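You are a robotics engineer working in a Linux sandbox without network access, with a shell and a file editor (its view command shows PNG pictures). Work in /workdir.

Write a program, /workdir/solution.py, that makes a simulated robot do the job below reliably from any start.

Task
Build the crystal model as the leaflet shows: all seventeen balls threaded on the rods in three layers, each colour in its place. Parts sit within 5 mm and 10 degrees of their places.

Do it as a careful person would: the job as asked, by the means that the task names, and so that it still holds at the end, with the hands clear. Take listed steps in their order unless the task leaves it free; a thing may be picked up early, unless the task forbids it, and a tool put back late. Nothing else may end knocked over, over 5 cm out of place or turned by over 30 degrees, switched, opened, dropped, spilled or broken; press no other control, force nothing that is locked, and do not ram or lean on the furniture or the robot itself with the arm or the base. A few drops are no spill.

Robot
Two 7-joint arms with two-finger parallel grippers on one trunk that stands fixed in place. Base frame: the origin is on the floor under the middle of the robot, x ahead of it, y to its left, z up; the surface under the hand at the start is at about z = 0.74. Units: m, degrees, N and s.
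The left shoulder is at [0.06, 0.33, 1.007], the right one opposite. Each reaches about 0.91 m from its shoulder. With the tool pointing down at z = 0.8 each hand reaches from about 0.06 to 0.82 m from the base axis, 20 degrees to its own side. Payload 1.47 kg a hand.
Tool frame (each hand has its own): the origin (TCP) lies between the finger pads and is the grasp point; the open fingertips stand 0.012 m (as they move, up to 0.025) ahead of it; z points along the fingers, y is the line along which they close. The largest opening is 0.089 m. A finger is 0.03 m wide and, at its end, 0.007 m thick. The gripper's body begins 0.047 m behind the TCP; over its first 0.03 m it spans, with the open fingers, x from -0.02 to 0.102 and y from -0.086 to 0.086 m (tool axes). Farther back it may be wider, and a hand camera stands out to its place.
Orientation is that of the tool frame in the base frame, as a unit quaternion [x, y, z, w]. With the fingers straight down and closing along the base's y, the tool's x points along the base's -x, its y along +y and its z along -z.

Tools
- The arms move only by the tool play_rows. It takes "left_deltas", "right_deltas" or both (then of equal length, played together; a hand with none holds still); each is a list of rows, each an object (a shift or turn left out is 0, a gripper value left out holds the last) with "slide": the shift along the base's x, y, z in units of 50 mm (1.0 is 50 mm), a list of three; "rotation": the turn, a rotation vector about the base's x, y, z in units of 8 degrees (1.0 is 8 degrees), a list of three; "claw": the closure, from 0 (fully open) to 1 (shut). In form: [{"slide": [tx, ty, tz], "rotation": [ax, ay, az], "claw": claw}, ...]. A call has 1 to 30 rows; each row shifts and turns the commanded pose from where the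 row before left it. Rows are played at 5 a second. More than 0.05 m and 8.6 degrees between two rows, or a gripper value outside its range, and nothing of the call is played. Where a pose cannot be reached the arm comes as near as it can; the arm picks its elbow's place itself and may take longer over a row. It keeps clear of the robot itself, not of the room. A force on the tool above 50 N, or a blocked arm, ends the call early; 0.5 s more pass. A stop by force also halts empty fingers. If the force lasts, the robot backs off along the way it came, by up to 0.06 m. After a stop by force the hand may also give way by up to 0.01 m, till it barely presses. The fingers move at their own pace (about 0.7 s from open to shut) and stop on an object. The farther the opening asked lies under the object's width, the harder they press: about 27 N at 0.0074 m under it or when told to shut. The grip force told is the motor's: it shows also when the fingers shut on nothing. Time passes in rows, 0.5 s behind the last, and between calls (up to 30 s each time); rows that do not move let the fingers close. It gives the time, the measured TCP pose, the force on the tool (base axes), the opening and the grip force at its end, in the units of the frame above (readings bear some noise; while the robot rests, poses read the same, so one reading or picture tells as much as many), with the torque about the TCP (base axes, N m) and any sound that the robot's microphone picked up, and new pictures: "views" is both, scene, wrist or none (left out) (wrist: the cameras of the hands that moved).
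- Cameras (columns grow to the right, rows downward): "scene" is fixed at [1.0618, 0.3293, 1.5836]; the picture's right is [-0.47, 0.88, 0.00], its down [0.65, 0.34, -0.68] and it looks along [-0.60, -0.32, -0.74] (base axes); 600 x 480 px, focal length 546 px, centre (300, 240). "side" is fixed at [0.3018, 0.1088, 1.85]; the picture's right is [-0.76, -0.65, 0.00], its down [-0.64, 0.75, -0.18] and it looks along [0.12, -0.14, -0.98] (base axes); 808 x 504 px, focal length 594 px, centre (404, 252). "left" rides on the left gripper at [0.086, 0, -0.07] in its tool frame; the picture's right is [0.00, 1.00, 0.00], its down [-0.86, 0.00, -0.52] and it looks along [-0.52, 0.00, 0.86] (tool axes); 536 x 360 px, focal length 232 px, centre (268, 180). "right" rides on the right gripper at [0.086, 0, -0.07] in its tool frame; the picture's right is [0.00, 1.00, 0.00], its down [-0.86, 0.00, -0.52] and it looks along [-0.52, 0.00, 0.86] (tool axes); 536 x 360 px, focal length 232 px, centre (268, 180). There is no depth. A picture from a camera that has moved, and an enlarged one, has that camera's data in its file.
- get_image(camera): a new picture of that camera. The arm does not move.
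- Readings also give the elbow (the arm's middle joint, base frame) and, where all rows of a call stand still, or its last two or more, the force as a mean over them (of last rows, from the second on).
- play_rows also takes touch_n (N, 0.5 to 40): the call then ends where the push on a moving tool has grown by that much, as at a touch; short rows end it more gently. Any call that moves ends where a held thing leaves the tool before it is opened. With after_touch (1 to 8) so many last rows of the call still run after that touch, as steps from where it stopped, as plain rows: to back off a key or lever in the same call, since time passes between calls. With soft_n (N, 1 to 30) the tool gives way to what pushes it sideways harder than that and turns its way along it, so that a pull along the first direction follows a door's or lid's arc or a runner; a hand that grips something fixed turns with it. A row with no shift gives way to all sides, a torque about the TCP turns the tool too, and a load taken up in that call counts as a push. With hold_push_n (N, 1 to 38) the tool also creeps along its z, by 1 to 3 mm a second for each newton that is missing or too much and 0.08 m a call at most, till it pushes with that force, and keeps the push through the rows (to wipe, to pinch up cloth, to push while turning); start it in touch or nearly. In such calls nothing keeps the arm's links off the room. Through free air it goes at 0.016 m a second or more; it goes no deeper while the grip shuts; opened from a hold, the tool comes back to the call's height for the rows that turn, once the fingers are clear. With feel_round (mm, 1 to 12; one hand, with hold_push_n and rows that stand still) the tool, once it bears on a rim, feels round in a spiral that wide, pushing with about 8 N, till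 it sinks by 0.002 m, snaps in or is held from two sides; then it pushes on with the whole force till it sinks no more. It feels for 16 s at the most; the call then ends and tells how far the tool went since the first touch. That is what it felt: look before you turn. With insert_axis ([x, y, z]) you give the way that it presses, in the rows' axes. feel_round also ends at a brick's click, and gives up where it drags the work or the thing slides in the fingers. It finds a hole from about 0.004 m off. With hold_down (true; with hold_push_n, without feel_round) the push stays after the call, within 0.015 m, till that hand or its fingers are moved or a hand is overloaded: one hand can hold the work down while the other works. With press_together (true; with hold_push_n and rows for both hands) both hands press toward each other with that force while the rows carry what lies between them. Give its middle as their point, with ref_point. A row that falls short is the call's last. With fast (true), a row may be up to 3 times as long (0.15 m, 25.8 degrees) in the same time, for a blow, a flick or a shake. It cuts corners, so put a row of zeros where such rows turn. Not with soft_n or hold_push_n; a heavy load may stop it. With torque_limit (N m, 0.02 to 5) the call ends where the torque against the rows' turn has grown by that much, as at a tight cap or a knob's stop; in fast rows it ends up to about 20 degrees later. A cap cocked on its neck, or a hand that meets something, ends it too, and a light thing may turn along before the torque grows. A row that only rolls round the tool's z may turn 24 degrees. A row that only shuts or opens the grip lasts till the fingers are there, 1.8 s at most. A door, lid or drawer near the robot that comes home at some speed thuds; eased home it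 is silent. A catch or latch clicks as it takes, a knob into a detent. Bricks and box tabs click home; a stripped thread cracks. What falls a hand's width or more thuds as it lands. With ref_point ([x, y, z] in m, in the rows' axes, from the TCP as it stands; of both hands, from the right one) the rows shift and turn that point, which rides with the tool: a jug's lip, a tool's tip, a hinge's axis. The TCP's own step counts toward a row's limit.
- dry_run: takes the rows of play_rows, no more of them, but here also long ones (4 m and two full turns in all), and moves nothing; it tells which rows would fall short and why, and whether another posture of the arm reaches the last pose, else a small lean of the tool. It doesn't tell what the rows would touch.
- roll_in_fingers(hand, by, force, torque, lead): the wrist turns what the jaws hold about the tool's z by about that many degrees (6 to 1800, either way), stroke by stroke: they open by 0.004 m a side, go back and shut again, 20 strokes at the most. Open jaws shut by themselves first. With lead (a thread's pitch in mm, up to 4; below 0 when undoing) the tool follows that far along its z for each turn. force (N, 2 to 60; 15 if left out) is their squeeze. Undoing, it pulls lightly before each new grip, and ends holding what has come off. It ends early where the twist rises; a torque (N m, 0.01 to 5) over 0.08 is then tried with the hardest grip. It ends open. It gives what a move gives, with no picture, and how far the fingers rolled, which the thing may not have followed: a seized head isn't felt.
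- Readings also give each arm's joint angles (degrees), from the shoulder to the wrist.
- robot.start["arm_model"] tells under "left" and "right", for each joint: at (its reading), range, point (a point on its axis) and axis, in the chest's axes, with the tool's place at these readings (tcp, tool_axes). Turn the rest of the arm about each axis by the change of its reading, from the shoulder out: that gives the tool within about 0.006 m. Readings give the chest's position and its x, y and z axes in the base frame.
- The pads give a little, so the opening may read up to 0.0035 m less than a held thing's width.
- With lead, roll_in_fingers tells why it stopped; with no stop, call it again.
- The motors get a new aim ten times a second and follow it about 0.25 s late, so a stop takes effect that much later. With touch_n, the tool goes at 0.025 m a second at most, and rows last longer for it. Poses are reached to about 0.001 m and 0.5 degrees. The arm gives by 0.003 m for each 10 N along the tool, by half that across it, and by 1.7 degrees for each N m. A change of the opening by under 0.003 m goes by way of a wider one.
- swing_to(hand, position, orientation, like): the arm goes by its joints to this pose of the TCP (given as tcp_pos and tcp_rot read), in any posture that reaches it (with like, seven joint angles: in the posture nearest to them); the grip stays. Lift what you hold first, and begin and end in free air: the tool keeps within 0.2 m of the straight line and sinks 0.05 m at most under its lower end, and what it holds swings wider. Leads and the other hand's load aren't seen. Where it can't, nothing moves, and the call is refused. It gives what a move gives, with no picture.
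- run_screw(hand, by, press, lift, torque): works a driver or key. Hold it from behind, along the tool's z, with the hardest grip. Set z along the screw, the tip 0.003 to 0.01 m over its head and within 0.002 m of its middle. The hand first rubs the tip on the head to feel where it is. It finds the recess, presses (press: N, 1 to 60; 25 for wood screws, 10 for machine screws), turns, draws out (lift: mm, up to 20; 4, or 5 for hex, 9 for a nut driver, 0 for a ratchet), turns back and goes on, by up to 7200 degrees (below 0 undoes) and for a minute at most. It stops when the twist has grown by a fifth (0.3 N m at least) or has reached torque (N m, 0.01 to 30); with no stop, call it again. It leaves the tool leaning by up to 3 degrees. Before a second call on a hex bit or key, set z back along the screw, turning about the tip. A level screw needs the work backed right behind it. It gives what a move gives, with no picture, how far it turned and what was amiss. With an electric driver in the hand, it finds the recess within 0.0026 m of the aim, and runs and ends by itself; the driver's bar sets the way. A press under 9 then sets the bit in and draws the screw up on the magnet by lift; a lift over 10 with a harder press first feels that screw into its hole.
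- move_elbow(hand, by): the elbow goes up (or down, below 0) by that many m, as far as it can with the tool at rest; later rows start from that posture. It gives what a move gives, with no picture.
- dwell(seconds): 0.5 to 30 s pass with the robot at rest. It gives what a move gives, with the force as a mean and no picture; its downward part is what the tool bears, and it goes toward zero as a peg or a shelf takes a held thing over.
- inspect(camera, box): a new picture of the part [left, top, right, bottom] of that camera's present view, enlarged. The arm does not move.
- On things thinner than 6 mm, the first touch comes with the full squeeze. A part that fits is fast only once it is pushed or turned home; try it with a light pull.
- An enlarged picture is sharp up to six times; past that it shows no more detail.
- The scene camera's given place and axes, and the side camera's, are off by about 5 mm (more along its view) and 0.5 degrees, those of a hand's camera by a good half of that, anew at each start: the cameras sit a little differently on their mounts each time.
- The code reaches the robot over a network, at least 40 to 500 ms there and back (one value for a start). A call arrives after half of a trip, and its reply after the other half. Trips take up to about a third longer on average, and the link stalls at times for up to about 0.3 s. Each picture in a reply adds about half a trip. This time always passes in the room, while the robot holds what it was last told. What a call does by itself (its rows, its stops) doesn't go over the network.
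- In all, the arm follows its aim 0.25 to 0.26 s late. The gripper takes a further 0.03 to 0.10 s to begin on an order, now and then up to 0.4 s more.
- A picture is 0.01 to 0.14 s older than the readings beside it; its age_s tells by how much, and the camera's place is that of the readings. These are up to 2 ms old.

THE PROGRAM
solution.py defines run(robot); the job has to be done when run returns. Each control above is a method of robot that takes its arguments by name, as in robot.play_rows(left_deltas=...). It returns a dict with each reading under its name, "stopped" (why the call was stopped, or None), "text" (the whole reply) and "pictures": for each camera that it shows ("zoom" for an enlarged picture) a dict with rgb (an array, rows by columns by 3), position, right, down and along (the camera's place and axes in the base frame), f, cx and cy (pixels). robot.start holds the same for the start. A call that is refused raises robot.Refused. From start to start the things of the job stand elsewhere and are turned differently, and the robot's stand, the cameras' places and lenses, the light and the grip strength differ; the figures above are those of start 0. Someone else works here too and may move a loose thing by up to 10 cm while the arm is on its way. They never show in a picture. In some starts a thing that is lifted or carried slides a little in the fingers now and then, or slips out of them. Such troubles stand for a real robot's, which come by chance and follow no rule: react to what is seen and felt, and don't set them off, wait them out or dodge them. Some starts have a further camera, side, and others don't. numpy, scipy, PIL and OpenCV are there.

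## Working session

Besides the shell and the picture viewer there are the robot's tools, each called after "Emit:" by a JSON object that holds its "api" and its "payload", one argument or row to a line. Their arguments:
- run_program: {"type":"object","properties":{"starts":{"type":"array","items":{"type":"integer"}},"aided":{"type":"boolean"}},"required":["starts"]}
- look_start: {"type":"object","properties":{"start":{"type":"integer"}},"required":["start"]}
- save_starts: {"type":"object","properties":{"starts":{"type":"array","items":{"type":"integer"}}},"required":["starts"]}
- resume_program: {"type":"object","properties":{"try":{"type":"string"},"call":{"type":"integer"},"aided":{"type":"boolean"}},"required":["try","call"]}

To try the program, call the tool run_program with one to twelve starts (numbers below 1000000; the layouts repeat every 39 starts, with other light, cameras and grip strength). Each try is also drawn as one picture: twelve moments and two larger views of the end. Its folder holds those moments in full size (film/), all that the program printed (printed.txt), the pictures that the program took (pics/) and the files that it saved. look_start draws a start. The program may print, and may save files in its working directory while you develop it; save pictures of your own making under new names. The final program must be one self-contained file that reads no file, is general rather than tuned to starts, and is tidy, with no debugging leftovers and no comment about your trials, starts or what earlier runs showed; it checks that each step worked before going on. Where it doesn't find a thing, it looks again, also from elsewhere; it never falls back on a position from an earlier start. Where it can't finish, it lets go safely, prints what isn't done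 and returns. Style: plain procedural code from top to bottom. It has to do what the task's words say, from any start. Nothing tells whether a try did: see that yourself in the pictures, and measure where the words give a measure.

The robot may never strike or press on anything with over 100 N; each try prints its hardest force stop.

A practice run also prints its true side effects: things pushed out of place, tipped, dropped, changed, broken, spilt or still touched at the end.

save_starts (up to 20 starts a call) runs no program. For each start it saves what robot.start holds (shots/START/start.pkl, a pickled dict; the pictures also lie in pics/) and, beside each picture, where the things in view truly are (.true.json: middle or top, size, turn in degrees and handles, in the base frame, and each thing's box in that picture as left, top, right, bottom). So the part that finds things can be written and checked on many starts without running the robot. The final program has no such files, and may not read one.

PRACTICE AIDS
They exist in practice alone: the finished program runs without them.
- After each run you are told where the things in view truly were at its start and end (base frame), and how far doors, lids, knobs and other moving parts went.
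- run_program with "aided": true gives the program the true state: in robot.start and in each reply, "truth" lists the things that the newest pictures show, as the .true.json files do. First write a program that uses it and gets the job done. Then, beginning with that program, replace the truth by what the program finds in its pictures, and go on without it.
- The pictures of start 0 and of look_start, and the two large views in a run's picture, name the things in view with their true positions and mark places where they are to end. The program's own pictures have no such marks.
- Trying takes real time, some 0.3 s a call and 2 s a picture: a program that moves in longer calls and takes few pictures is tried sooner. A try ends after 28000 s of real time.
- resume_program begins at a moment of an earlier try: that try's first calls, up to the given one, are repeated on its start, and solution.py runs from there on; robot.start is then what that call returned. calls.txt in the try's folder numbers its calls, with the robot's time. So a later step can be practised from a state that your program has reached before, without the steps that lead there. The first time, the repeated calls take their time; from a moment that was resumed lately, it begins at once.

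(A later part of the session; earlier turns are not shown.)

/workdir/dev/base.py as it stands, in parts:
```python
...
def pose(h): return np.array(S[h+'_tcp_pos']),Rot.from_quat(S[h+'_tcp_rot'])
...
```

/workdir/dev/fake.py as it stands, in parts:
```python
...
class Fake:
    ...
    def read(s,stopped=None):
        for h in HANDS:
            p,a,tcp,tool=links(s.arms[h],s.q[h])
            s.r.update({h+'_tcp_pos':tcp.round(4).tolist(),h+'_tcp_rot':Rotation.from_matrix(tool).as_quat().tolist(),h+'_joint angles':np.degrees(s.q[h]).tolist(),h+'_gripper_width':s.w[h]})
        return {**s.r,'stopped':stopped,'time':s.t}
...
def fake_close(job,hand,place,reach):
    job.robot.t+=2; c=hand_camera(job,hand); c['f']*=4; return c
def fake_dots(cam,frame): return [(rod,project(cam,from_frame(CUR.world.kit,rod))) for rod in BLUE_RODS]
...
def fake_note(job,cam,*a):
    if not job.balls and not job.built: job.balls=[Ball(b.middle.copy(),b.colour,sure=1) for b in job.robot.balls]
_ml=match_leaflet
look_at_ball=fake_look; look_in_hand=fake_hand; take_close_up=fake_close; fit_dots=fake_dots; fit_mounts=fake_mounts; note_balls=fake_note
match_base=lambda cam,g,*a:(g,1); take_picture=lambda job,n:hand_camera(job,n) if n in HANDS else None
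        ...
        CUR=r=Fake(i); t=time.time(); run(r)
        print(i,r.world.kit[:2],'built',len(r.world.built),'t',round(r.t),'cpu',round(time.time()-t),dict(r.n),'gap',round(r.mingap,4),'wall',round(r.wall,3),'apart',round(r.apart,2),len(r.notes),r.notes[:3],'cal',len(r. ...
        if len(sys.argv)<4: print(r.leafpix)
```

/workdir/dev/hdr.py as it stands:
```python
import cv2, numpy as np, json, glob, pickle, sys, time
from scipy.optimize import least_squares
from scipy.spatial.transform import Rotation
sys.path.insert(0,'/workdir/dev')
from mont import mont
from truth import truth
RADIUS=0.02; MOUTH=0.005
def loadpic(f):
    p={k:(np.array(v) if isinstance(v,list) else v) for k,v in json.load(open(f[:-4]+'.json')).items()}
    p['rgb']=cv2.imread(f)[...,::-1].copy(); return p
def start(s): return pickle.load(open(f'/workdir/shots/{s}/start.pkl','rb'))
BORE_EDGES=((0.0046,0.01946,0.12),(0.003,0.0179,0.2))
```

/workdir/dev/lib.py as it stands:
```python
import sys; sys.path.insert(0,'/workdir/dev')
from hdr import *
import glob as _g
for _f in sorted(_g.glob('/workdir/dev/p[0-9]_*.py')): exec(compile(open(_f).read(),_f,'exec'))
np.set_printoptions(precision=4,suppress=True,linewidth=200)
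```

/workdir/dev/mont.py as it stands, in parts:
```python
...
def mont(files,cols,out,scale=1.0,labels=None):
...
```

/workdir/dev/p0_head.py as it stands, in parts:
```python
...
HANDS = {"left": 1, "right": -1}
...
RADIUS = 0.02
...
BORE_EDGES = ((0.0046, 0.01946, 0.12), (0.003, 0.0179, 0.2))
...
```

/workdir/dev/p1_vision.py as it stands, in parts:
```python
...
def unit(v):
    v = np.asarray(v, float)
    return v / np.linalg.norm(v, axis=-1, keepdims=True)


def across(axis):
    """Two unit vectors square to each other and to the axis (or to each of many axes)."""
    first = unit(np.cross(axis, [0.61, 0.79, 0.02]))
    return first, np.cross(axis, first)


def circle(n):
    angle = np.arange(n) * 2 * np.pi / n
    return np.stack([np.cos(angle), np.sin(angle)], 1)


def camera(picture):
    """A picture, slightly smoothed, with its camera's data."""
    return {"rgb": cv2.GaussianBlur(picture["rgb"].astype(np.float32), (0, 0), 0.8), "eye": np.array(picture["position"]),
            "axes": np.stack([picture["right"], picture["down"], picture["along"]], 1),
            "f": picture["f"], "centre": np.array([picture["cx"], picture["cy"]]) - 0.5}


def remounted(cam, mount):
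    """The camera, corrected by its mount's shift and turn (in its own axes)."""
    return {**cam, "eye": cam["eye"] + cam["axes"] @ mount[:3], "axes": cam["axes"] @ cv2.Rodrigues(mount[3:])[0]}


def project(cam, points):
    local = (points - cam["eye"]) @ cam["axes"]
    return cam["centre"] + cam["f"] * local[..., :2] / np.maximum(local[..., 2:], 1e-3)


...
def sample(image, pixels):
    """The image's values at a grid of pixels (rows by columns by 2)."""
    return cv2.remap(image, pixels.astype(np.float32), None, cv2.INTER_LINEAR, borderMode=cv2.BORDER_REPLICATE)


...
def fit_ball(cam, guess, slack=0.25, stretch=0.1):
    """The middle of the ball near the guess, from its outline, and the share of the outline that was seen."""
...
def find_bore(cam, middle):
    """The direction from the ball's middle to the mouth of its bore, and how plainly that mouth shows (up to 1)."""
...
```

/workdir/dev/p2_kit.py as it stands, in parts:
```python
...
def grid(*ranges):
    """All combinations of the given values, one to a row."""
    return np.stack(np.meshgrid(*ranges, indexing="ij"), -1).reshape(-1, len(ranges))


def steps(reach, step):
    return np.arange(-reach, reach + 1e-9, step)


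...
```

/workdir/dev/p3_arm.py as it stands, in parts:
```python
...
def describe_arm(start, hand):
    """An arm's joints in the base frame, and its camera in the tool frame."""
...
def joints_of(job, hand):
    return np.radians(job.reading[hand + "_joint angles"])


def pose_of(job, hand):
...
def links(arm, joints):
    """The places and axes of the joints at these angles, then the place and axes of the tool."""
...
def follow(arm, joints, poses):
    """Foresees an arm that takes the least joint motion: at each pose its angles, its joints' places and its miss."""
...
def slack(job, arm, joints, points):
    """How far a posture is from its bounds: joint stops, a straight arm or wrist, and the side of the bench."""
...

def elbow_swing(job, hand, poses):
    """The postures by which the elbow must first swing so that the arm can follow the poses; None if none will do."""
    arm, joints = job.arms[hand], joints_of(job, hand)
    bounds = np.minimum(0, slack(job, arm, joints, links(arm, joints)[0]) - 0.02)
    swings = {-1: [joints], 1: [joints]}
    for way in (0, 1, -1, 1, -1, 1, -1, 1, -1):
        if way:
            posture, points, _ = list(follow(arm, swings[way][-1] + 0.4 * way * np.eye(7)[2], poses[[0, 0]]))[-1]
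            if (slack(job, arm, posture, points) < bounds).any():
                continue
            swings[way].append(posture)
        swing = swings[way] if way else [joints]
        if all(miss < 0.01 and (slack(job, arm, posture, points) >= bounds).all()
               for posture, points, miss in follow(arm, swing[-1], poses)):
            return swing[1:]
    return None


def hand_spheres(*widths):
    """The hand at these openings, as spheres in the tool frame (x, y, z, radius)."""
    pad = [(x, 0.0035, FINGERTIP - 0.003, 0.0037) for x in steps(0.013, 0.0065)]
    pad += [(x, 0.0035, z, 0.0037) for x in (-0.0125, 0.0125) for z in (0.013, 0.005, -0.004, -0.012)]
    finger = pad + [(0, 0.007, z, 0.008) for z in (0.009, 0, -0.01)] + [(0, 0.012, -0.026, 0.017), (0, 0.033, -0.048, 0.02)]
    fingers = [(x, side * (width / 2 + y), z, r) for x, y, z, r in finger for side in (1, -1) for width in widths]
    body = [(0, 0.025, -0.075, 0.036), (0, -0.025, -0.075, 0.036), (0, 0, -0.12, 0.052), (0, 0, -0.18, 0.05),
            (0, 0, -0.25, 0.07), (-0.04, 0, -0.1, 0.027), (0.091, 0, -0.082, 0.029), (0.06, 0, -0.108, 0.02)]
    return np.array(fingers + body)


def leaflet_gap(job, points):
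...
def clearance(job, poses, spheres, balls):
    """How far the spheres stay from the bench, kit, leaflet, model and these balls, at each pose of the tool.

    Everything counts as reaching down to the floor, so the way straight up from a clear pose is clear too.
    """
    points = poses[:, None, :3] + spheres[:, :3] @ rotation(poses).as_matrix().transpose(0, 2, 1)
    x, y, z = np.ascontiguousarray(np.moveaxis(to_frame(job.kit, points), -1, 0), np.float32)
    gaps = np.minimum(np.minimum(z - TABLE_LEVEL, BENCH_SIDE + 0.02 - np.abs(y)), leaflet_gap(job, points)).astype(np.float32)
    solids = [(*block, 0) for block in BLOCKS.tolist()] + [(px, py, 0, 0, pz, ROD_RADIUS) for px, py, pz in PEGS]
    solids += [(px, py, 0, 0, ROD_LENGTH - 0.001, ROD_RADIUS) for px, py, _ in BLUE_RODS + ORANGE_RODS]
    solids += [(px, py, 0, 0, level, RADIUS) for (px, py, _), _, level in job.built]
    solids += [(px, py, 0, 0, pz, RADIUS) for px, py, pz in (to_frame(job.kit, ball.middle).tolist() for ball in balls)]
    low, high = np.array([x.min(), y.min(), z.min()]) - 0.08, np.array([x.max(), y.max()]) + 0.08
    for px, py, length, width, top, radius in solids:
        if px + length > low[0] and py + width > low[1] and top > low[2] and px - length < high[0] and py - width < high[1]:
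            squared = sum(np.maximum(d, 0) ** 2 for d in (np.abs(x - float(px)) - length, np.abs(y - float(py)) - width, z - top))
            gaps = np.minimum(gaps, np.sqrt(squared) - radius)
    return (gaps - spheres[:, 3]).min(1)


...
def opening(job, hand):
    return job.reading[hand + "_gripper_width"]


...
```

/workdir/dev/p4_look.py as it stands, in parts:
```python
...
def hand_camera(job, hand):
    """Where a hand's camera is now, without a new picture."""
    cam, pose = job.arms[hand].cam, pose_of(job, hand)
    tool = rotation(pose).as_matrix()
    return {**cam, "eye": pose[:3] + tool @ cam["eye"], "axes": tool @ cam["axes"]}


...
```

```bash
cd /workdir && df -h . | tail -1 && du -sh runs/009_start0 && python3 - <<'EOF'
import re
p='/workdir/dev/p3_arm.py'; s=open(p).read()
a=s.index('def elbow_swing'); b=s.index('def hand_spheres')
s=s[:a]+'''def elbow_swing(job, hand, poses):
    """The postures by which the elbow should first swing so that the arm follows the poses and doesn't wind itself up.

    None if it can't follow them in any posture.
    """
    arm, joints = job.arms[hand], joints_of(job, hand)
    bounds = np.minimum(0, slack(job, arm, joints, links(arm, joints)[0]) - 0.02)
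    swings = {-1: [joints], 1: [joints]}
    best, least = None, np.inf
    for way in (0, *(1, -1) * 7):
        if way:
            posture, points, _ = list(follow(arm, swings[way][-1] + 0.4 * way * np.eye(7)[2], poses[[0, 0]]))[-1]
            if (slack(job, arm, posture, points) < bounds).any():
                continue
            swings[way].append(posture)
        swing = swings[way] if way else [joints]
        if 0.08 * len(swing) >= least:
            break
        for posture, points, miss in follow(arm, swing[-1], poses):
            if miss > 0.01 or (slack(job, arm, posture, points) < bounds).any():
                break
        else:
            cost = 0.08 * len(swing) + max(abs(posture[2]) - 1.1, 0)
            if cost < least:
                best, least = swing[1:], cost
    return best


'''+s[b:]
open(p,'w').write(s)
EOF
cat > dev/trace.py <<'EOF'


# ---------------------------------------------------------------- practice only
import pickle as _pickle
_J = {"n": 0, "rec": [], "log": None}
def _r(v, n=4):
    return None if v is None else np.round(np.asarray(v, float), n).tolist()
def _p(pose):
    return _r(pose[:3]) + _r(np.degrees(pose[3:]), 0)
def _say(*a):
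    text = " ".join(str(x) for x in a).replace("np.float64", "").replace("np.float32", "").replace(
        "the force on the tool changed by as much as was asked; the commanded pose now lies on the row's line, as far along as the tool got", "TOUCH")
    print("%6.1f p%d" % (_J["job"].reading.get("time", 0) if "job" in _J else 0, _J["n"]), text, file=_J["log"], flush=True)
def _wrap(name, after=None, before=None):
    f = globals()[name]
    def g(*a, **k):
        if a and isinstance(a[0], SimpleNamespace) and hasattr(a[0], "robot"):
            _J["job"] = a[0]
        if before: before(*a, **k)
        out = f(*a, **k)
        if after: after(out, *a, **k)
        return out
    globals()[name] = g
def _ball(b):
    return None if b is None else (b.colour, _r(b.middle), _r(b.bore, 2), round(b.sure, 2), b.tries)
def _geo(cam):
    return {k: v for k, v in cam.items() if k != "rgb"}
def _keep(kind, *values):
    _J["rec"].append((kind, _J["n"], *values))
def _count(f):
    def g(**k):
        _J["n"] += 1
        return f(**k)
    return g
class _Robot:
    def __init__(self, robot):
        self._robot = robot
    def __getattr__(self, name):
        value = getattr(self._robot, name)
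        return _count(value) if name in ("get_image", "inspect") else value
_run = run
def run(robot):
    real = not hasattr(robot, "world")
    _J["log"] = open("log.txt", "w") if real else None
    try:
        _run(_Robot(robot) if real else robot)
    finally:
        if real:
            _pickle.dump(_J["rec"], open("rec.pkl", "wb"))
            _J["log"].close()
            log = open("log.txt").read()
            print({key: log.count(key) for key in ("=== step", "threaded True", "threaded False", "put down", "look False", "SEARCH", "left the tool", "STOP", "FAILED", "seated False")})
_wrap("place_ball", before=lambda job, step: _say("=== step", len(job.built), step[1], _r(step[0][:2], 3), "known", len(job.balls)))
_wrap("choose_ball", lambda o, job, *a: _say("choose", _ball(o[0]), o[1], round(o[2], 2)))
_wrap("go_to_best", lambda o, job, hand, poses, costs, *a, **k: _say("  go", hand, "FAILED" if o is None else (_p(poses[o]), round(costs[o], 2)), "best", round(np.min(costs), 2), "at", _r(pose_of(job, hand)[:3]), "q", _r(job.reading[hand + "_joint angles"], 0), job.reading["stopped"] or ""))
_wrap("elbow_swing", lambda o, job, hand, poses: (o is None or len(o)) and _say("    swing", None if o is None else len(o), _p(poses[-1]), _r(job.reading[hand + "_joint angles"], 0)))
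_wrap("look_at_ball", lambda o, job, hand, ball: _say("  look", o, _ball(ball)))
_wrap("look_in_hand", lambda o, job, hand, offset: (_keep("hand", hand, offset, o and dict(vars(o))), _say("  in hand", o and (o.colour, _r(o.offset * 1000, 1), _r(o.bore, 2)), "was", _r(offset * 1000, 1), "w", opening(job, hand))))
_wrap("put_down", before=lambda job, hand, held: _say("put down"))
_wrap("search", before=lambda job, colour: _say("SEARCH", colour))
_wrap("thread", lambda o, job, *a: _say("threaded", o))
_wrap("is_seated", lambda o, job, hand, step: (_keep("seat", hand, len(job.built), job.kit, job.arms[hand].mount), _say("seated", o)))
_wrap("match_base", lambda o, *a: _say("  base", _r(o[0]), round(o[1], 2)))
_wrap("fit_mounts", lambda o, sightings, frame: (_keep("mounts", [(h, _geo(c), d) for h, c, d in sightings], o), _say("  kit", len(sightings[-1][2]), _r(o[0]), {h: _r(m * 1000, 1) for h, m in o[1].items()}, round(o[2], 2))))
_wrap("match_leaflet", lambda o, *a: _say("  leaflet", _r(o[0], 3), round(o[1], 2)))
_wrap("note_balls", lambda o, job, cam, *a: a or _say("  noted", len(o), "known", {c: sum(b.colour == c for b in job.balls) for c in ("blue", "orange", "white")}))
_wrap("play", lambda o, job, hand, poses, *a, **k: o or _say("    STOP", hand, job.reading["stopped"], "at", _p(pose_of(job, hand)), "aim", _p(poses[-1]), "F", job.reading[hand + "_ft_force"], "w", opening(job, hand)))
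_wrap("set_fingers", before=lambda job, hand, width: _say("    fingers", width, "at", _r(pose_of(job, hand)[:3]), "F", job.reading[hand + "_ft_force"]))
_wrap("find_bore", lambda o, cam, middle: _keep("bore", _geo(cam), middle, o))
_wrap("fit_ball", lambda o, cam, guess, *a: _keep("ball", _geo(cam), guess, a, o) if a != (0.12, 0.05) else None)
EOF
(timeout 550 python3 dev/fake.py $(seq 0 2 38) > tmp/f0.txt 2>&1 &) ; timeout 550 python3 dev/fake.py 31 $(seq 1 2 29) 33 35 37 > tmp/f1.txt 2>&1; cat tmp/f0.txt tmp/f1.txt | sed 's/np.float64//g; s/np.float32//g' | cut -c1-330
```

```text
/dev/vda        252G  1.7G   80G   3% /
29M	runs/009_start0
0 [0.58 0.02] built 17 t 619 cpu 12 {'calls': 212, 'swings': 21, 'looks': 22, 'grips': 19, 'deep11': 4, 'left': 8, 'deep14': 11, 'right': 9, 'deep8': 4} gap -0.0012 wall -0.004 apart 0.29 3 [('hit', 'left', (-0.001), [0.652, 0.268, 0.777]), ('hit', 'right', (-0.0002), [0.406, 0.017, 0.771]), ('hit', 'right', (-0.0012), [0.406, 0
2 [ 0.58 -0.03] built 17 t 624 cpu 12 {'calls': 218, 'swings': 20, 'looks': 21, 'grips': 20, 'deep8': 4, 'deep14': 11, 'deep11': 5, 'right': 8, 'left': 9} gap -0.0023 wall 0.046 apart 0.26 7 [('hit', 'right', (-0.001), [0.539, -0.276, 0.778]), ('hit', 'right', (-0.0016), [0.539, -0.276, 0.777]), ('hit', 'right', (-0.0023), [0.53
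4 [ 0.63 -0.03] built 17 t 584 cpu 11 {'calls': 211, 'swings': 6, 'looks': 20, 'grips': 19, 'deep11': 6, 'deep8': 5, 'right': 10, 'deep14': 8, 'left': 7} gap -0.0021 wall 0.057 apart 0.28 3 [('hit', 'left', (-0.0009), [0.408, 0.019, 0.769]), ('hit', 'left', (-0.0015), [0.408, 0.019, 0.769]), ('hit', 'left', (-0.0021), [0.408, 0.
6 [ 0.58 -0.08] built 17 t 641 cpu 12 {'calls': 222, 'swings': 21, 'looks': 24, 'grips': 20, 'deep11': 9, 'right': 13, 'deep14': 8, 'deep8': 3, 'left': 4} gap -0.0006 wall 0.074 apart 0.3 1 [('hit', 'right', (-0.0006), [0.413, -0.028, 0.768])] cal 12 [0.08 0.07 0.39 0.52 0.5 ]
8 [0.58 0.02] built 17 t 593 cpu 11 {'calls': 213, 'swings': 9, 'looks': 21, 'grips': 19, 'deep8': 6, 'left': 9, 'deep14': 10, 'right': 8, 'deep11': 3} gap -0.0037 wall 0.039 apart 0.29 15 [('hit', 'right', (-0.0007), [0.606, -0.188, 0.777]), ('hit', 'right', (-0.0006), [0.361, -0.04, 0.767]), ('hit', 'right', (-0.0018), [0.361,
10 [0.58 0.02] built 17 t 621 cpu 13 {'calls': 214, 'swings': 20, 'looks': 23, 'grips': 19, 'deep8': 4, 'left': 9, 'deep11': 5, 'deep14': 10, 'right': 8} gap -0.0023 wall 0.042 apart 0.08 3 [('hit', 'right', (-0.0003), [0.411, 0.016, 0.772]), ('hit', 'right', (-0.0009), [0.411, 0.016, 0.771]), ('hit', 'right', (-0.0023), [0.411,
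12 [ 0.58 -0.03] built 17 t 572 cpu 13 {'calls': 200, 'swings': 21, 'looks': 18, 'grips': 18, 'deep11': 1, 'right': 10, 'deep14': 12, 'deep8': 5, 'left': 7} gap -0.0025 wall 0.044 apart 0.27 8 [('hit', 'left', (-0.0006), [0.693, -0.005, 0.789]), ('hit', 'left', (-0.0011), [0.693, -0.005, 0.787]), ('hit', 'left', (-0.0014), [0.69
14 [0.58 0.07] built 17 t 699 cpu 29 {'calls': 238, 'swings': 25, 'looks': 31, 'grips': 21, 'deep8': 3, 'left': 12, 'deep14': 12, 'deep11': 6, 'right': 5} gap -0.0021 wall 0.04 apart 0.27 3 [('hit', 'left', (-0.0021), [0.598, -0.051, 0.777]), ('hit', 'left', (-0.0004), [0.546, 0.238, 0.776]), ('hit', 'left', (-0.0012), [0.546, 0
16 [ 0.63 -0.03] built 17 t 607 cpu 13 {'calls': 213, 'swings': 16, 'looks': 22, 'grips': 19, 'deep11': 9, 'right': 10, 'deep14': 6, 'left': 7, 'deep8': 4} gap -0.0024 wall 0.039 apart 0.29 6 [('hit', 'right', (-0.0005), [0.461, -0.082, 0.768]), ('hit', 'right', (-0.0013), [0.461, -0.082, 0.768]), ('hit', 'left', (-0.0004), [0.4
Not done: 2 balls are not in place, because a ball could not be threaded.
18 [0.58 0.02] built 15 t 654 cpu 39 {'calls': 220, 'swings': 10, 'looks': 64, 'grips': 15, 'deep8': 4, 'left': 9, 'deep11': 3, 'deep14': 8, 'right': 6} gap 0.0011 wall 0.054 apart 0.28 0 [] cal 12 [0.05 0.07 0.31 0.47 0.5 ]
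Not done: 2 balls are not in place, because a ball could not be threaded.
20 [0.63 0.02] built 15 t 533 cpu 27 {'calls': 181, 'swings': 20, 'looks': 17, 'grips': 16, 'deep11': 8, 'left': 11, 'deep14': 5, 'right': 4, 'deep8': 3} gap -0.0003 wall 0.036 apart 0.31 1 [('hit', 'left', (-0.0003), [0.642, -0.163, 0.781])] cal 12 [0.05 0.07 0.25 0.43 0.45]
22 [ 0.58 -0.18] built 17 t 553 cpu 10 {'calls': 188, 'swings': 24, 'looks': 17, 'grips': 17, 'deep11': 9, 'right': 12, 'deep14': 7, 'deep8': 1, 'left': 5} gap 0.0011 wall 0.217 apart 0.27 0 [] cal 12 [0.09 0.1  0.31 0.42 0.43]
24 [0.63 0.07] built 17 t 566 cpu 11 {'calls': 198, 'swings': 18, 'looks': 19, 'grips': 18, 'deep8': 5, 'left': 14, 'deep11': 5, 'deep14': 8, 'right': 3} gap -0.0011 wall 0.053 apart 0.25 2 [('hit', 'left', (-0.0011), [0.704, 0.366, 0.777]), ('hit', 'right', (-0.0011), [0.681, -0.209, 0.777])] cal 12 [0.07 0.06 0.15 0.31 0.37]
26 [0.58 0.02] built 17 t 581 cpu 15 {'calls': 200, 'swings': 23, 'looks': 19, 'grips': 18, 'deep11': 3, 'left': 11, 'deep14': 10, 'deep8': 5, 'right': 6} gap 0.001 wall 0.051 apart 0.28 0 [] cal 12 [0.05 0.07 0.31 0.47 0.5 ]
28 [0.58 0.02] built 17 t 588 cpu 13 {'calls': 205, 'swings': 11, 'looks': 22, 'grips': 18, 'deep8': 5, 'left': 11, 'deep14': 7, 'deep11': 6, 'right': 6} gap 0.0002 wall 0.038 apart 0.27 0 [] cal 12 [0.05 0.07 0.32 0.47 0.49]
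30 [0.58 0.07] built 17 t 554 cpu 10 {'calls': 200, 'swings': 4, 'looks': 19, 'grips': 18, 'deep11': 6, 'left': 13, 'deep14': 8, 'deep8': 4, 'right': 4} gap -0.0017 wall 0.039 apart 0.28 4 [('hit', 'left', (-0.0004), [0.409, 0.426, 0.768]), ('hit', 'left', (-0.001), [0.409, 0.426, 0.767]), ('hit', 'left', (-0.0017), [0.409, 0.42
32 [ 0.58 -0.08] built 17 t 610 cpu 12 {'calls': 213, 'swings': 12, 'looks': 24, 'grips': 19, 'deep11': 5, 'deep8': 5, 'right': 12, 'deep14': 9, 'left': 5} gap -0.0014 wall 0.11 apart 0.28 3 [('hit', 'right', (-0.0001), [0.403, 0.023, 0.77]), ('hit', 'right', (-0.0007), [0.403, 0.023, 0.77]), ('hit', 'right', (-0.0014), [0.403, 
31 [0.58 0.12] built 17 t 631 cpu 12 {'calls': 216, 'swings': 20, 'looks': 25, 'grips': 19, 'deep8': 5, 'left': 13, 'deep14': 9, 'deep11': 5, 'right': 4} gap -0.0025 wall 0.031 apart 0.31 5 [('hit', 'left', (-0.0008), [0.507, 0.302, 0.777]), ('hit', 'left', (-0.0005), [0.409, 0.019, 0.767]), ('hit', 'left', (-0.0017), [0.409, 0.
1 [ 0.63 -0.08] built 17 t 549 cpu 11 {'calls': 188, 'swings': 20, 'looks': 17, 'grips': 17, 'deep11': 8, 'right': 11, 'deep14': 7, 'deep8': 2, 'left': 6} gap -0.0008 wall 0.094 apart 0.25 1 [('hit', 'right', (-0.0008), [0.615, -0.337, 0.777])] cal 12 [0.09 0.05 0.27 0.44 0.38]
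3 [ 0.58 -0.08] built 17 t 628 cpu 12 {'calls': 214, 'swings': 25, 'looks': 23, 'grips': 19, 'deep11': 6, 'right': 11, 'deep14': 9, 'deep8': 4, 'left': 6} gap 0.0011 wall 0.083 apart 0.3 0 [] cal 12 [0.08 0.07 0.39 0.53 0.5 ]
Not done: 2 balls are not in place, because a ball could not be threaded.
5 [ 0.63 -0.03] built 15 t 721 cpu 38 {'calls': 238, 'swings': 21, 'looks': 66, 'grips': 17, 'deep11': 8, 'right': 9, 'deep14': 4, 'left': 6, 'deep8': 5} gap -0.0017 wall 0.093 apart 0.28 4 [('hit', 'right', (-0.0008), [0.575, 0.086, 0.78]), ('hit', 'left', (-0.0002), [0.459, -0.076, 0.772]), ('hit', 'left', (-0.0007), [0.459, -
7 [ 0.58 -0.08] built 17 t 604 cpu 13 {'calls': 206, 'swings': 13, 'looks': 25, 'grips': 18, 'deep8': 5, 'right': 11, 'deep14': 9, 'deep11': 4, 'left': 6} gap 0.0012 wall 0.112 apart 0.3 0 [] cal 12 [0.08 0.07 0.39 0.53 0.49]
9 [ 0.63 -0.03] built 17 t 599 cpu 16 {'calls': 211, 'swings': 16, 'looks': 20, 'grips': 19, 'deep11': 8, 'deep8': 4, 'right': 10, 'deep14': 7, 'left': 7} gap -0.0023 wall 0.067 apart 0.29 6 [('hit', 'right', (-0.0007), [0.602, -0.269, 0.775]), ('hit', 'right', (-0.0018), [0.602, -0.269, 0.774]), ('hit', 'right', (-0.0023), [0.6
11 [0.58 0.02] built 17 t 603 cpu 14 {'calls': 212, 'swings': 13, 'looks': 21, 'grips': 19, 'deep11': 4, 'left': 12, 'deep14': 11, 'deep8': 4, 'right': 5} gap -0.0015 wall 0.035 apart 0.29 6 [('hit', 'left', (-0.0002), [0.36, 0.168, 0.768]), ('hit', 'left', (-0.0009), [0.36, 0.168, 0.768]), ('hit', 'left', (-0.0015), [0.494, 0.2
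13 [ 0.58 -0.08] built 17 t 601 cpu 13 {'calls': 200, 'swings': 39, 'looks': 20, 'grips': 18, 'deep8': 5, 'right': 12, 'deep14': 8, 'deep11': 5, 'left': 5} gap -0.001 wall 0.069 apart 0.26 3 [('hit', 'right', (-0.0001), [0.534, -0.253, 0.777]), ('hit', 'right', (-0.0007), [0.534, -0.253, 0.776]), ('hit', 'right', (-0.001), [0.53
15 [0.58 0.02] built 17 t 559 cpu 10 {'calls': 201, 'swings': 5, 'looks': 19, 'grips': 18, 'deep11': 5, 'deep8': 5, 'left': 11, 'deep14': 8, 'right': 6} gap -0.0014 wall 0.064 apart 0.28 5 [('hit', 'left', (-0.0001), [0.366, -0.079, 0.768]), ('hit', 'left', (-0.0007), [0.366, -0.079, 0.767]), ('hit', 'left', (-0.0012), [0.366, -
17 [ 0.63 -0.03] built 17 t 526 cpu 10 {'swings': 8, 'calls': 190, 'looks': 17, 'grips': 17, 'deep11': 6, 'right': 10, 'deep14': 7, 'left': 7, 'deep8': 4} gap -0.0037 wall 0.037 apart 0.29 12 [('hit', 'left', (-0.0001), [0.739, 0.007, 0.811]), ('hit', 'left', (-0.0003), [0.739, 0.007, 0.806]), ('hit', 'left', (-0.0003), [0.739, 
19 [0.63 0.07] built 17 t 605 cpu 14 {'calls': 206, 'swings': 14, 'looks': 26, 'grips': 18, 'deep8': 4, 'left': 13, 'deep11': 7, 'deep14': 7, 'right': 4} gap -0.0007 wall 0.047 apart 0.26 1 [('hit', 'left', (-0.0007), [0.568, 0.224, 0.783])] cal 12 [0.06 0.06 0.17 0.27 0.4 ]
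21 [ 0.58 -0.03] built 17 t 659 cpu 13 {'swings': 28, 'calls': 219, 'looks': 27, 'grips': 19, 'deep11': 4, 'right': 9, 'deep14': 11, 'left': 8, 'deep8': 4} gap 0.0013 wall 0.037 apart 0.25 0 [] cal 12 [0.08 0.07 0.37 0.53 0.5 ]
23 [ 0.58 -0.03] built 17 t 616 cpu 12 {'calls': 223, 'swings': 4, 'looks': 24, 'grips': 20, 'deep8': 5, 'right': 10, 'deep14': 10, 'deep11': 5, 'left': 7} gap 0.0001 wall 0.059 apart 0.27 0 [] cal 12 [0.08 0.07 0.37 0.53 0.49]
25 [ 0.68 -0.08] built 17 t 552 cpu 11 {'calls': 188, 'swings': 23, 'looks': 17, 'grips': 17, 'deep11': 13, 'right': 10, 'deep14': 3, 'deep8': 1, 'left': 7} gap -0.0014 wall 0.117 apart 0.24 1 [('hit', 'right', (-0.0014), [0.66, 0.135, 0.781])] cal 12 [0.09 0.07 0.27 0.41 0.42]
Not done: 11 balls are not in place, because a ball could not be threaded.
27 [0.58 0.02] built 6 t 251 cpu 29 {'calls': 78, 'swings': 8, 'looks': 7, 'grips': 6, 'deep11': 2, 'right': 6, 'deep8': 1, 'deep14': 3} gap -0.2012 wall 0.03 apart 0.22 10 [('short', 'left', (0.006)), ('short', 'left', (0.151)), ('short', 'left', (0.488))] cal 12 [0.05 0.07 0.32 0.47 0.49]
29 [0.58 0.02] built 17 t 576 cpu 13 {'calls': 201, 'swings': 19, 'looks': 18, 'grips': 18, 'deep8': 7, 'left': 11, 'deep14': 8, 'right': 6, 'deep11': 3} gap -0.0018 wall 0.061 apart 0.3 3 [('hit', 'right', (-0.0009), [0.408, 0.019, 0.769]), ('hit', 'right', (-0.0014), [0.408, 0.019, 0.768]), ('hit', 'right', (-0.0018), [0.408, 
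33 [0.58 0.12] built 17 t 570 cpu 11 {'calls': 197, 'swings': 18, 'looks': 18, 'grips': 18, 'deep8': 7, 'left': 13, 'deep11': 4, 'deep14': 7, 'right': 4} gap -0.0007 wall 0.038 apart 0.28 1 [('hit', 'left', (-0.0007), [0.363, 0.172, 0.772])] cal 12 [0.06 0.06 0.27 0.3  0.46]
35 [ 0.58 -0.08] built 17 t 535 cpu 11 {'calls': 188, 'swings': 11, 'looks': 17, 'grips': 17, 'deep8': 5, 'right': 10, 'deep14': 7, 'deep11': 5, 'left': 7} gap 0.0004 wall 0.121 apart 0.29 0 [] cal 12 [0.08 0.07 0.39 0.53 0.5 ]
37 [ 0.58 -0.03] built 17 t 634 cpu 14 {'calls': 222, 'swings': 19, 'looks': 23, 'grips': 20, 'deep11': 7, 'right': 9, 'deep14': 9, 'deep8': 4, 'left': 8} gap -0.0024 wall 0.057 apart 0.24 5 [('hit', 'right', (-0.0005), [0.627, -0.201, 0.775]), ('hit', 'right', (-0.0017), [0.627, -0.201, 0.774]), ('hit', 'right', (-0.0023), [0.6
```

```bash
cd /workdir && python3 - <<'EOF'
p='/workdir/dev/fake.py'; s=open(p).read()
a=s.index("        print(i,r.world.kit[:2]")
s=s[:a]+'''        print(i,'built',len(r.world.built),'t',round(r.t),'cpu',round(time.time()-t),'grips',r.n['grips'],'looks',r.n['looks'],'sw',r.n['swings'],'d8',r.n['deep8'],'gap %.4f wall %.3f apart %.2f'%(r.mingap,r.wall,r.apart),'short',sum(n[0]=='short' for n in r.notes),flush=True)
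'''
open(p,'w').write(s)
EOF
(for s in 18 27; do python3 dev/fake.py -v $s > tmp/v$s.txt 2>&1; done &) ; for s in 20 5 10; do python3 dev/fake.py -v $s > tmp/v$s.txt 2>&1; done; sleep 5
echo 18; grep -A14 "step 15" tmp/v18.txt | head -24 | cut -c1-190; echo 20; grep -A14 "step 15" tmp/v20.txt | head -18 | cut -c1-190; echo 27; grep -B6 -A10 "step 6" tmp/v27.txt | head -22 | cut -c1-190; echo 10; grep -B3 -A3 FAILED tmp/v10.txt | head -20 | cut -c1-190
```

```text
18
20
27
10
```

```bash
cd /workdir && tail -5 tmp/v18.txt
```

```text
    note_balls(job, cam)
    ~~~~~~~~~~^^^^^^^^^^
  File "<string>", line 21, in g
  File "<string>", line 66, in <lambda>
TypeError: object of type 'NoneType' has no len()
```

```bash
cd /workdir && python3 - <<'EOF'
p='/workdir/dev/fake.py'; s=open(p).read()
s=s.replace("for b in job.robot.balls]\n","for b in job.robot.balls]\n    return []\n")
s=s.replace("job.robot.t+=2; c=hand_camera(job,hand); c['f']*=4; return c","job.robot.t+=2; c=hand_camera(job,hand); c['f']*=4; return c")
open(p,'w').write(s)
EOF
(for s in 18 27; do python3 dev/fake.py -v $s > tmp/v$s.txt 2>&1; done &) ; for s in 20 5 10; do python3 dev/fake.py -v $s > tmp/v$s.txt 2>&1; done; sleep 5
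echo 18; grep -A14 "step 15" tmp/v18.txt | head -14 | cut -c1-190; echo 5;  grep -A14 "step 15" tmp/v5.txt | head -14 | cut -c1-190; echo 20; grep -A14 "step 15" tmp/v20.txt | head -8 | cut -c1-190; echo 27; grep -B6 -A10 "step 6" tmp/v27.txt | head -18 | cut -c1-190; echo 10; grep -B3 -A3 FAILED tmp/v10.txt | head -20 | cut -c1-190
```

```text
18
 481.6 p0 === step 15 blue [-0.036, 0.02] known 2
 481.6 p0 choose ('blue', [0.739, 0.13, 0.7595], [0.0, 0.0, 1.0], 1, 0) right 1.67
 481.6 p0     swing None [0.7356, 0.1298, 0.7758, 2.0, -33.0, 184.0] [43.0, 28.0, -15.0, 84.0, 8.0, 69.0, -35.0]
 481.6 p0     swing 2 [0.7323, 0.1295, 0.7747, 3.0, -45.0, 184.0] [43.0, 28.0, -15.0, 84.0, 8.0, 69.0, -35.0]
 487.8 p0   go right ([0.7323, 0.1295, 0.8247, 3.0, -45.0, 184.0], (4.86)) best 2.67 at [0.7323, 0.1295, 0.8247] q [50.0, 63.0, -23.0, 63.0, -23.0, 22.0, 61.0] 
 487.8 p0   look True ('blue', [0.739, 0.13, 0.7595], None, 1, 1)
 487.8 p0     swing None [0.7348, 0.1297, 0.7756, 3.0, -36.0, 364.0] [50.0, 63.0, -23.0, 63.0, -23.0, 22.0, 61.0]
 491.2 p0   go right ([0.7323, 0.1295, 0.8247, 3.0, -45.0, 184.0], (7.33)) best 6.03 at [0.7323, 0.1295, 0.8247] q [50.0, 63.0, -23.0, 63.0, -23.0, 22.0, 61.0] 
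 491.2 p0   look True ('blue', [0.739, 0.13, 0.7595], None, 1, 1)
 491.2 p0     swing None [0.7348, 0.1297, 0.7756, 3.0, -36.0, 364.0] [50.0, 63.0, -23.0, 63.0, -23.0, 22.0, 61.0]
 494.6 p0   go right ([0.7323, 0.1295, 0.8247, 3.0, -45.0, 184.0], (9.73)) best 6.03 at [0.7323, 0.1295, 0.8247] q [50.0, 63.0, -23.0, 63.0, -23.0, 22.0, 61.0] 
 494.6 p0   look True ('blue', [0.739, 0.13, 0.7595], None, 1, 1)
 494.6 p0     swing None [0.7348, 0.1297, 0.7756, 3.0, -36.0, 364.0] [50.0, 63.0, -23.0, 63.0, -23.0, 22.0, 61.0]
 498.0 p0   go right ([0.7323, 0.1295, 0.8247, 3.0, -45.0, 184.0], (12.13)) best 6.03 at [0.7323, 0.1295, 0.8247] q [50.0, 63.0, -23.0, 63.0, -23.0, 22.0, 61.0] 
5
 546.0 p0 === step 15 blue [-0.036, 0.02] known 2
 546.0 p0 choose ('blue', [0.4099, 0.07, 0.7555], None, 1.0, 0) left 3.39
 548.6 p0   go left ([0.4099, 0.07, 0.821, 0.0, 0.0, 183.0], (4.39)) best 4.39 at [0.41, 0.07, 0.821] q [88.0, 12.0, -52.0, 135.0, 15.0, 39.0, 29.0] 
 548.6 p0   look True ('blue', [0.41, 0.07, 0.7595], None, 1, 1)
 554.2 p0   go left ([0.41, 0.07, 0.819, 0.0, 0.0, 93.0], (4.17)) best 4.17 at [0.41, 0.07, 0.819] q [76.0, 10.0, -39.0, 135.0, 10.0, 38.0, -57.0] 
 554.2 p0   look True ('blue', [0.41, 0.07, 0.7595], [-0.55, 0.29, 0.78], 1, 1)
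 554.2 p0     swing None [0.4084, 0.0708, 0.7733, -15.0, -29.0, 153.0] [76.0, 10.0, -39.0, 135.0, 10.0, 38.0, -57.0]
 554.2 p0     swing None [0.4092, 0.0704, 0.7728, -11.0, -21.0, 153.0] [76.0, 10.0, -39.0, 135.0, 10.0, 38.0, -57.0]
 554.2 p0     swing None [0.4059, 0.072, 0.7726, -20.0, -40.0, 153.0] [76.0, 10.0, -39.0, 135.0, 10.0, 38.0, -57.0]
 554.2 p0     swing None [0.4063, 0.0727, 0.7726, -27.0, -36.0, 143.0] [76.0, 10.0, -39.0, 135.0, 10.0, 38.0, -57.0]
 554.2 p0     swing None [0.4056, 0.0713, 0.7726, -13.0, -43.0, 163.0] [76.0, 10.0, -39.0, 135.0, 10.0, 38.0, -57.0]
 558.8 p0   go left ([0.4097, 0.0702, 0.8222, -7.0, -10.0, 143.0], (3.88)) best 1.78 at [0.4097, 0.0701, 0.8222] q [83.0, 3.0, -46.0, 146.0, 6.0, 20.0, -4.0] 
 558.8 p0   look True ('blue', [0.41, 0.07, 0.7595], [-0.55, 0.29, 0.78], 1, 1)
 558.8 p0     swing None [0.4084, 0.0708, 0.7733, -15.0, -29.0, 153.0] [83.0, 3.0, -46.0, 146.0, 6.0, 20.0, -4.0]
20
 529.8 p0 === step 15 blue [-0.036, 0.02] known 2
 529.8 p0 choose ('blue', [0.902, 0.261, 0.7595], [0.0, 0.0, 1.0], 1, 0) left 3.98
 529.8 p0     swing None [0.8978, 0.2629, 0.7726, -19.0, -41.0, 155.0] [27.0, 47.0, -10.0, 57.0, 36.0, 84.0, -108.0]
 529.8 p0     swing None [0.8976, 0.2622, 0.7726, -11.0, -44.0, 165.0] [27.0, 47.0, -10.0, 57.0, 36.0, 84.0, -108.0]
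 529.8 p0     swing None [0.8982, 0.2636, 0.7726, -26.0, -37.0, 145.0] [27.0, 47.0, -10.0, 57.0, 36.0, 84.0, -108.0]
 529.8 p0   go left FAILED best 4.98 at [0.634, -0.014, 0.9422] q [27.0, 47.0, -10.0, 57.0, 36.0, 84.0, -108.0] 
 529.8 p0 === step 15 blue [-0.036, 0.02] known 2
 529.8 p0 choose ('blue', [0.902, 0.261, 0.7595], [0.0, 0.0, 1.0], 1, 1) left 4.98
27
 234.8 p0   in hand ('blue', [0.0, 0.0, 9.5], [0.0, 0.0, -1.0]) was [-0.0, 0.0, 9.5] w 0.0395
 239.8 p0   go right ([0.5445, 0.0405, 0.9127, -0.0, 0.0, 127.0], (0.26)) best 0.26 at [0.5445, 0.0406, 0.9127] q [47.0, 30.0, -12.0, 85.0, 7.0, 65.0, 86.0] 
 239.8 p0   in hand ('blue', [0.0, 0.0, 9.5], [0.0, 0.0, -1.0]) was [0.0, 0.0, 9.5] w 0.0395
 245.6 p0     fingers 0.05 at [0.5445, 0.0405, 0.8924] F [0.2, -0.7, -0.3]
 248.0 p0 threaded True
 248.0 p0 seated True
 248.0 p0 === step 6 blue [-0.036, -0.02] known 11
 248.0 p0 choose ('blue', [0.609, 0.24, 0.7675], [0.0, 0.0, 1.0], 1, 1) left 1.32
 251.2 p0   go right ([0.39, -0.359, 0.94, -0.0, -0.0, 145.0], (0.16)) best 0.16 at [0.39, -0.359, 0.94] q [28.0, -30.0, -30.0, 146.0, -16.0, 62.0, 44.0] 
 251.2 p0     swing None [0.609, 0.24, 0.777, 0.0, 0.0, 211.0] [5.0, 108.0, -31.0, -3.0, 33.0, 118.0, 42.0]
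 251.2 p0     swing None [0.609, 0.24, 0.777, 0.0, 0.0, 231.0] [5.0, 108.0, -31.0, -3.0, 33.0, 118.0, 42.0]
 251.2 p0     swing None [0.609, 0.24, 0.777, 0.0, 0.0, 191.0] [5.0, 108.0, -31.0, -3.0, 33.0, 118.0, 42.0]
 251.2 p0     swing None [0.609, 0.24, 0.777, 0.0, 0.0, 171.0] [5.0, 108.0, -31.0, -3.0, 33.0, 118.0, 42.0]
 251.2 p0     swing None [0.609, 0.24, 0.777, 0.0, 0.0, 251.0] [5.0, 108.0, -31.0, -3.0, 33.0, 118.0, 42.0]
 251.2 p0     swing None [0.6087, 0.2398, 0.7802, 6.0, -10.0, 211.0] [5.0, 108.0, -31.0, -3.0, 33.0, 118.0, 42.0]
 251.2 p0     swing None [0.6093, 0.2402, 0.7802, -6.0, 10.0, 211.0] [5.0, 108.0, -31.0, -3.0, 33.0, 118.0, 42.0]
 251.2 p0     swing None [0.6088, 0.2397, 0.7802, 9.0, -8.0, 231.0] [5.0, 108.0, -31.0, -3.0, 33.0, 118.0, 42.0]
 251.2 p0     swing None [0.6087, 0.2399, 0.7802, 2.0, -12.0, 191.0] [5.0, 108.0, -31.0, -3.0, 33.0, 118.0, 42.0]
10
 498.9 p0   look True ('blue', [0.753, 0.048, 0.7595], [-0.27, -0.68, -0.68], 1, 1)
 505.1 p0     fingers 0.028 at [0.7509, 0.0481, 0.7756] F [0.8, 0.2, 0.1]
 507.5 p0   in hand ('blue', [-4.6, 0.0, 15.5], [0.51, -0.68, -0.52]) was [-4.6, 0.0, 15.5] w 0.0395
 507.5 p0   go right FAILED best inf at [0.7509, 0.0481, 0.8256] q [30.0, 64.0, 3.0, 49.0, -20.0, 48.0, 44.0] 
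 507.5 p0 threaded False
 507.5 p0 put down
 507.5 p0     swing 4 [0.411, 0.0156, 0.775, 15.0, -13.0, 175.0] [30.0, 64.0, 3.0, 49.0, -20.0, 48.0, 44.0]
--
 555.2 p0     swing None [0.39, -0.359, 0.94, 0.0, 0.0, 85.0] [-40.0, 29.0, 70.0, 122.0, -70.0, 18.0, 50.0]
 555.2 p0     swing None [0.39, -0.359, 0.94, 0.0, 0.0, 295.0] [-40.0, 29.0, 70.0, 122.0, -70.0, 18.0, 50.0]
 555.2 p0     swing None [0.39, -0.359, 0.94, 0.0, 0.0, 55.0] [-40.0, 29.0, 70.0, 122.0, -70.0, 18.0, 50.0]
 555.2 p0   go right FAILED best 0.13 at [0.575, -0.0244, 0.9381] q [-40.0, 29.0, 70.0, 122.0, -70.0, 18.0, 50.0] 
 557.8 p0   go left ([0.5426, 0.1901, 0.829, 0.0, 0.0, 194.0], (4.89)) best 4.89 at [0.5426, 0.19, 0.8291] q [-19.0, 21.0, 36.0, 119.0, -17.0, 45.0, 42.0] 
 557.8 p0   look True ('blue', [0.5426, 0.19, 0.7675], [0.13, -0.5, -0.85], 1, 1)
 563.4 p0   go left ([0.5426, 0.19, 0.827, 0.0, 0.0, 284.0], (1.55)) best 1.55 at [0.5425, 0.1901, 0.827] q [-5.0, 18.0, 22.0, 120.0, -10.0, 44.0, 127.0] 
```

```bash
cd /workdir && grep -B6 -A3 -m1 "FAILED" tmp/v27.txt | cut -c1-200
```

```text
  81.2 p0   leaflet [0.769, 0.032, 0.74, -0.0] 1
  81.2 p0   noted 0 known {'blue': 13, 'orange': 3, 'white': 1}
  81.2 p0   noted 0 known {'blue': 13, 'orange': 3, 'white': 1}
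  81.2 p0   noted 0 known {'blue': 13, 'orange': 3, 'white': 1}
  81.2 p0 === step 0 blue [0.0, 0.0] known 17
  81.2 p0 choose ('blue', [0.689, 0.086, 0.7675], [0.0, 0.0, 1.0], 1, 0) left 0.52
  84.2 p0   go left FAILED best 1.52 at [0.5532, 0.2553, 0.6165] q [5.0, 108.0, -31.0, -3.0, 33.0, 118.0, 42.0] 
  84.2 p0 === step 0 blue [0.0, 0.0] known 17
  84.2 p0 choose ('blue', [0.609, 0.24, 0.7675], [0.0, 0.0, 1.0], 1, 0) left 0.56
  84.2 p0     swing None [0.609, 0.24, 0.783, 0.0, 0.0, 211.0] [5.0, 108.0, -31.0, -3.0, 33.0, 118.0, 42.0]
```

```bash
cd /workdir && cat > tmp/t.py <<'EOF'
exec(open('/workdir/dev/lib.py').read())
D='/workdir/runs/009_start0/pics/'
def fb(cam, middle):
    image = np.log(cam["rgb"].max(2) + 8)
    facing = unit(cam["eye"] - middle)
    horizon = RADIUS / np.linalg.norm(cam["eye"] - middle)
    best, plainness = facing, 0.0
    for reach, step, gap in ((1.3, 0.035, 0.0006), (0.08, 0.006, 0.0003)):
        axes = grid(steps(reach,step),steps(reach,step))
        angle = np.linalg.norm(axes, axis=1, keepdims=True)
        axes = np.cos(angle) * best + np.sinc(angle / np.pi) * axes @ np.array(across(best))
        axes = axes[axes @ facing > horizon + 0.2]
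        spokes = circle(24) @ np.stack(across(axes), 1)
        score = 0
        for radius, level, full in BORE_EDGES:
            outer, inner = (sample(image, project(cam, middle + level * axes[:, None] + (radius + side) * spokes))
                            for side in (gap, -gap))
            c=np.clip((outer - inner) / full, -1, 1)
            score = score + np.minimum(c[:,:12],c[:,12:]).mean(1) / len(BORE_EDGES)
        best, plainness = axes[np.argmax(score)], max(plainness, score.max())
    return best, plainness
s=start(0); arms={h:describe_arm(s,h) for h in HANDS}
M={'left':np.array([-1.1, -2.8, -3.1, 0.0, 0.4, -1.1])/1000,'right':np.array([0.5, -0.3, -5.0, -3.2, -7.0, -0.2])/1000}
for n,h,off in [(46,'left',(-3.8,0,12.6)),(66,'left',(-1.6,0,11)),(233,'left',(-6,0,12.5)),(259,'left',(-6,0,12.5)),(261,'left',(-6,0,13)),(277,'left',(-2,0,17)),(350,'right',(-4.7,0,17)),(405,'right',(0,0,9.5)),(407,'right',(-5,0,15))]:
    cam=camera(loadpic(D+'%03d_zoom.png'%n)); arm=arms[h]
    cam=remounted({**cam,'eye':arm.cam['eye'],'axes':arm.cam['axes']},M[h])
    m,sh=fit_ball(cam,np.array(off)/1000,0.4,0.12)
    b,p=find_bore(cam,m); b2,p2=fb(cam,m)
    print(n,(m*1000).round(1),round(sh,2),b.round(2),round(p,2),b2.round(2),round(p2,2), round(b2@unit(cam['eye']-m),2))
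EOF
python3 tmp/t.py
```

```text
46 [-3.8  0.4 12.5] 0.97 [ 0.2  -0.02 -0.98] 0.97 [ 0.2  -0.02 -0.98] 0.95 0.8
66 [-1.6  0.4 11. ] 0.94 [-0.03 -0.01 -1.  ] 0.87 [-0.03 -0.01 -1.  ] 0.74 0.64
233 [-6.4  0.4 12.7] 0.96 [ 0.27 -0.93 -0.26] 0.61 [ 0.27 -0.93 -0.26] 0.31 0.39
259 [-6.2  0.5 13.3] 0.74 [-0.33 -0.13 -0.94] 0.62 [-0.33 -0.13 -0.94] 0.46 0.37
261 [-6.   0.4 13.2] 0.86 [ 0.13 -0.92 -0.38] 0.68 [ 0.14 -0.91 -0.39] 0.46 0.37
277 [-2.2  0.4 17. ] 0.93 [-0.01 -0.01 -1.  ] 0.89 [-0.01 -0.01 -1.  ] 0.79 0.68
350 [-4.8 -0.7 17.1] 0.78 [ 0.17  0.08 -0.98] 0.72 [ 0.18  0.06 -0.98] 0.57 0.81
405 [-5.1 -0.3 15. ] 0.46 [-0.02 -0.01 -1.  ] 1.0 [-0.02 -0.01 -1.  ] 1.0 0.67
407 [ 0.5 -0.7 11.1] 0.69 [-0.03  0.01 -1.  ] 0.99 [-0.03  0.01 -1.  ] 0.99 0.67
```

```bash
cd /workdir && cat > tmp/t.py <<'EOF'
exec(open('/workdir/dev/lib.py').read())
D='/workdir/runs/009_start0/pics/'
s=start(0); arms={h:describe_arm(s,h) for h in HANDS}
M={'left':np.array([-1.1, -2.8, -3.1, 0.0, 0.4, -1.1])/1000,'right':np.array([0.5, -0.3, -5.0, -3.2, -7.0, -0.2])/1000}
def outline(cam,m):
    d=np.linalg.norm(m-cam['eye']); ray=(m-cam['eye'])/d
    return project(cam,cam['eye']+ray+circle(60)@np.array(across(ray))*np.tan(np.arcsin(RADIUS/d)))
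ims=[]
for n,h,offs in [(405,'right',[(-5.1,-0.3,15),(0.5,-0.7,11.1)]),(407,'right',[(-2.9,-.2,13),(0.5,-0.7,11.1)])]:
    p=loadpic(D+'%03d_zoom.png'%n); cam=camera(p); arm=arms[h]
    cam=remounted({**cam,'eye':arm.cam['eye'],'axes':arm.cam['axes']},M[h])
    im=cv2.resize(((p['rgb'][...,::-1]/255.)**0.7*300).clip(0,255).astype(np.uint8),None,fx=2,fy=2)
    for o,c in zip(offs,[(0,0,255),(0,255,0)]):
        for x,y in outline(cam,np.array(o)/1000): cv2.circle(im,(int(2*x+1),int(2*y+1)),1,c,-1)
    ims.append(im[40:680,220:850])
mont(ims,2,'/workdir/tmp/a.png')
EOF
python3 tmp/t.py
```

```text
(no output)
```

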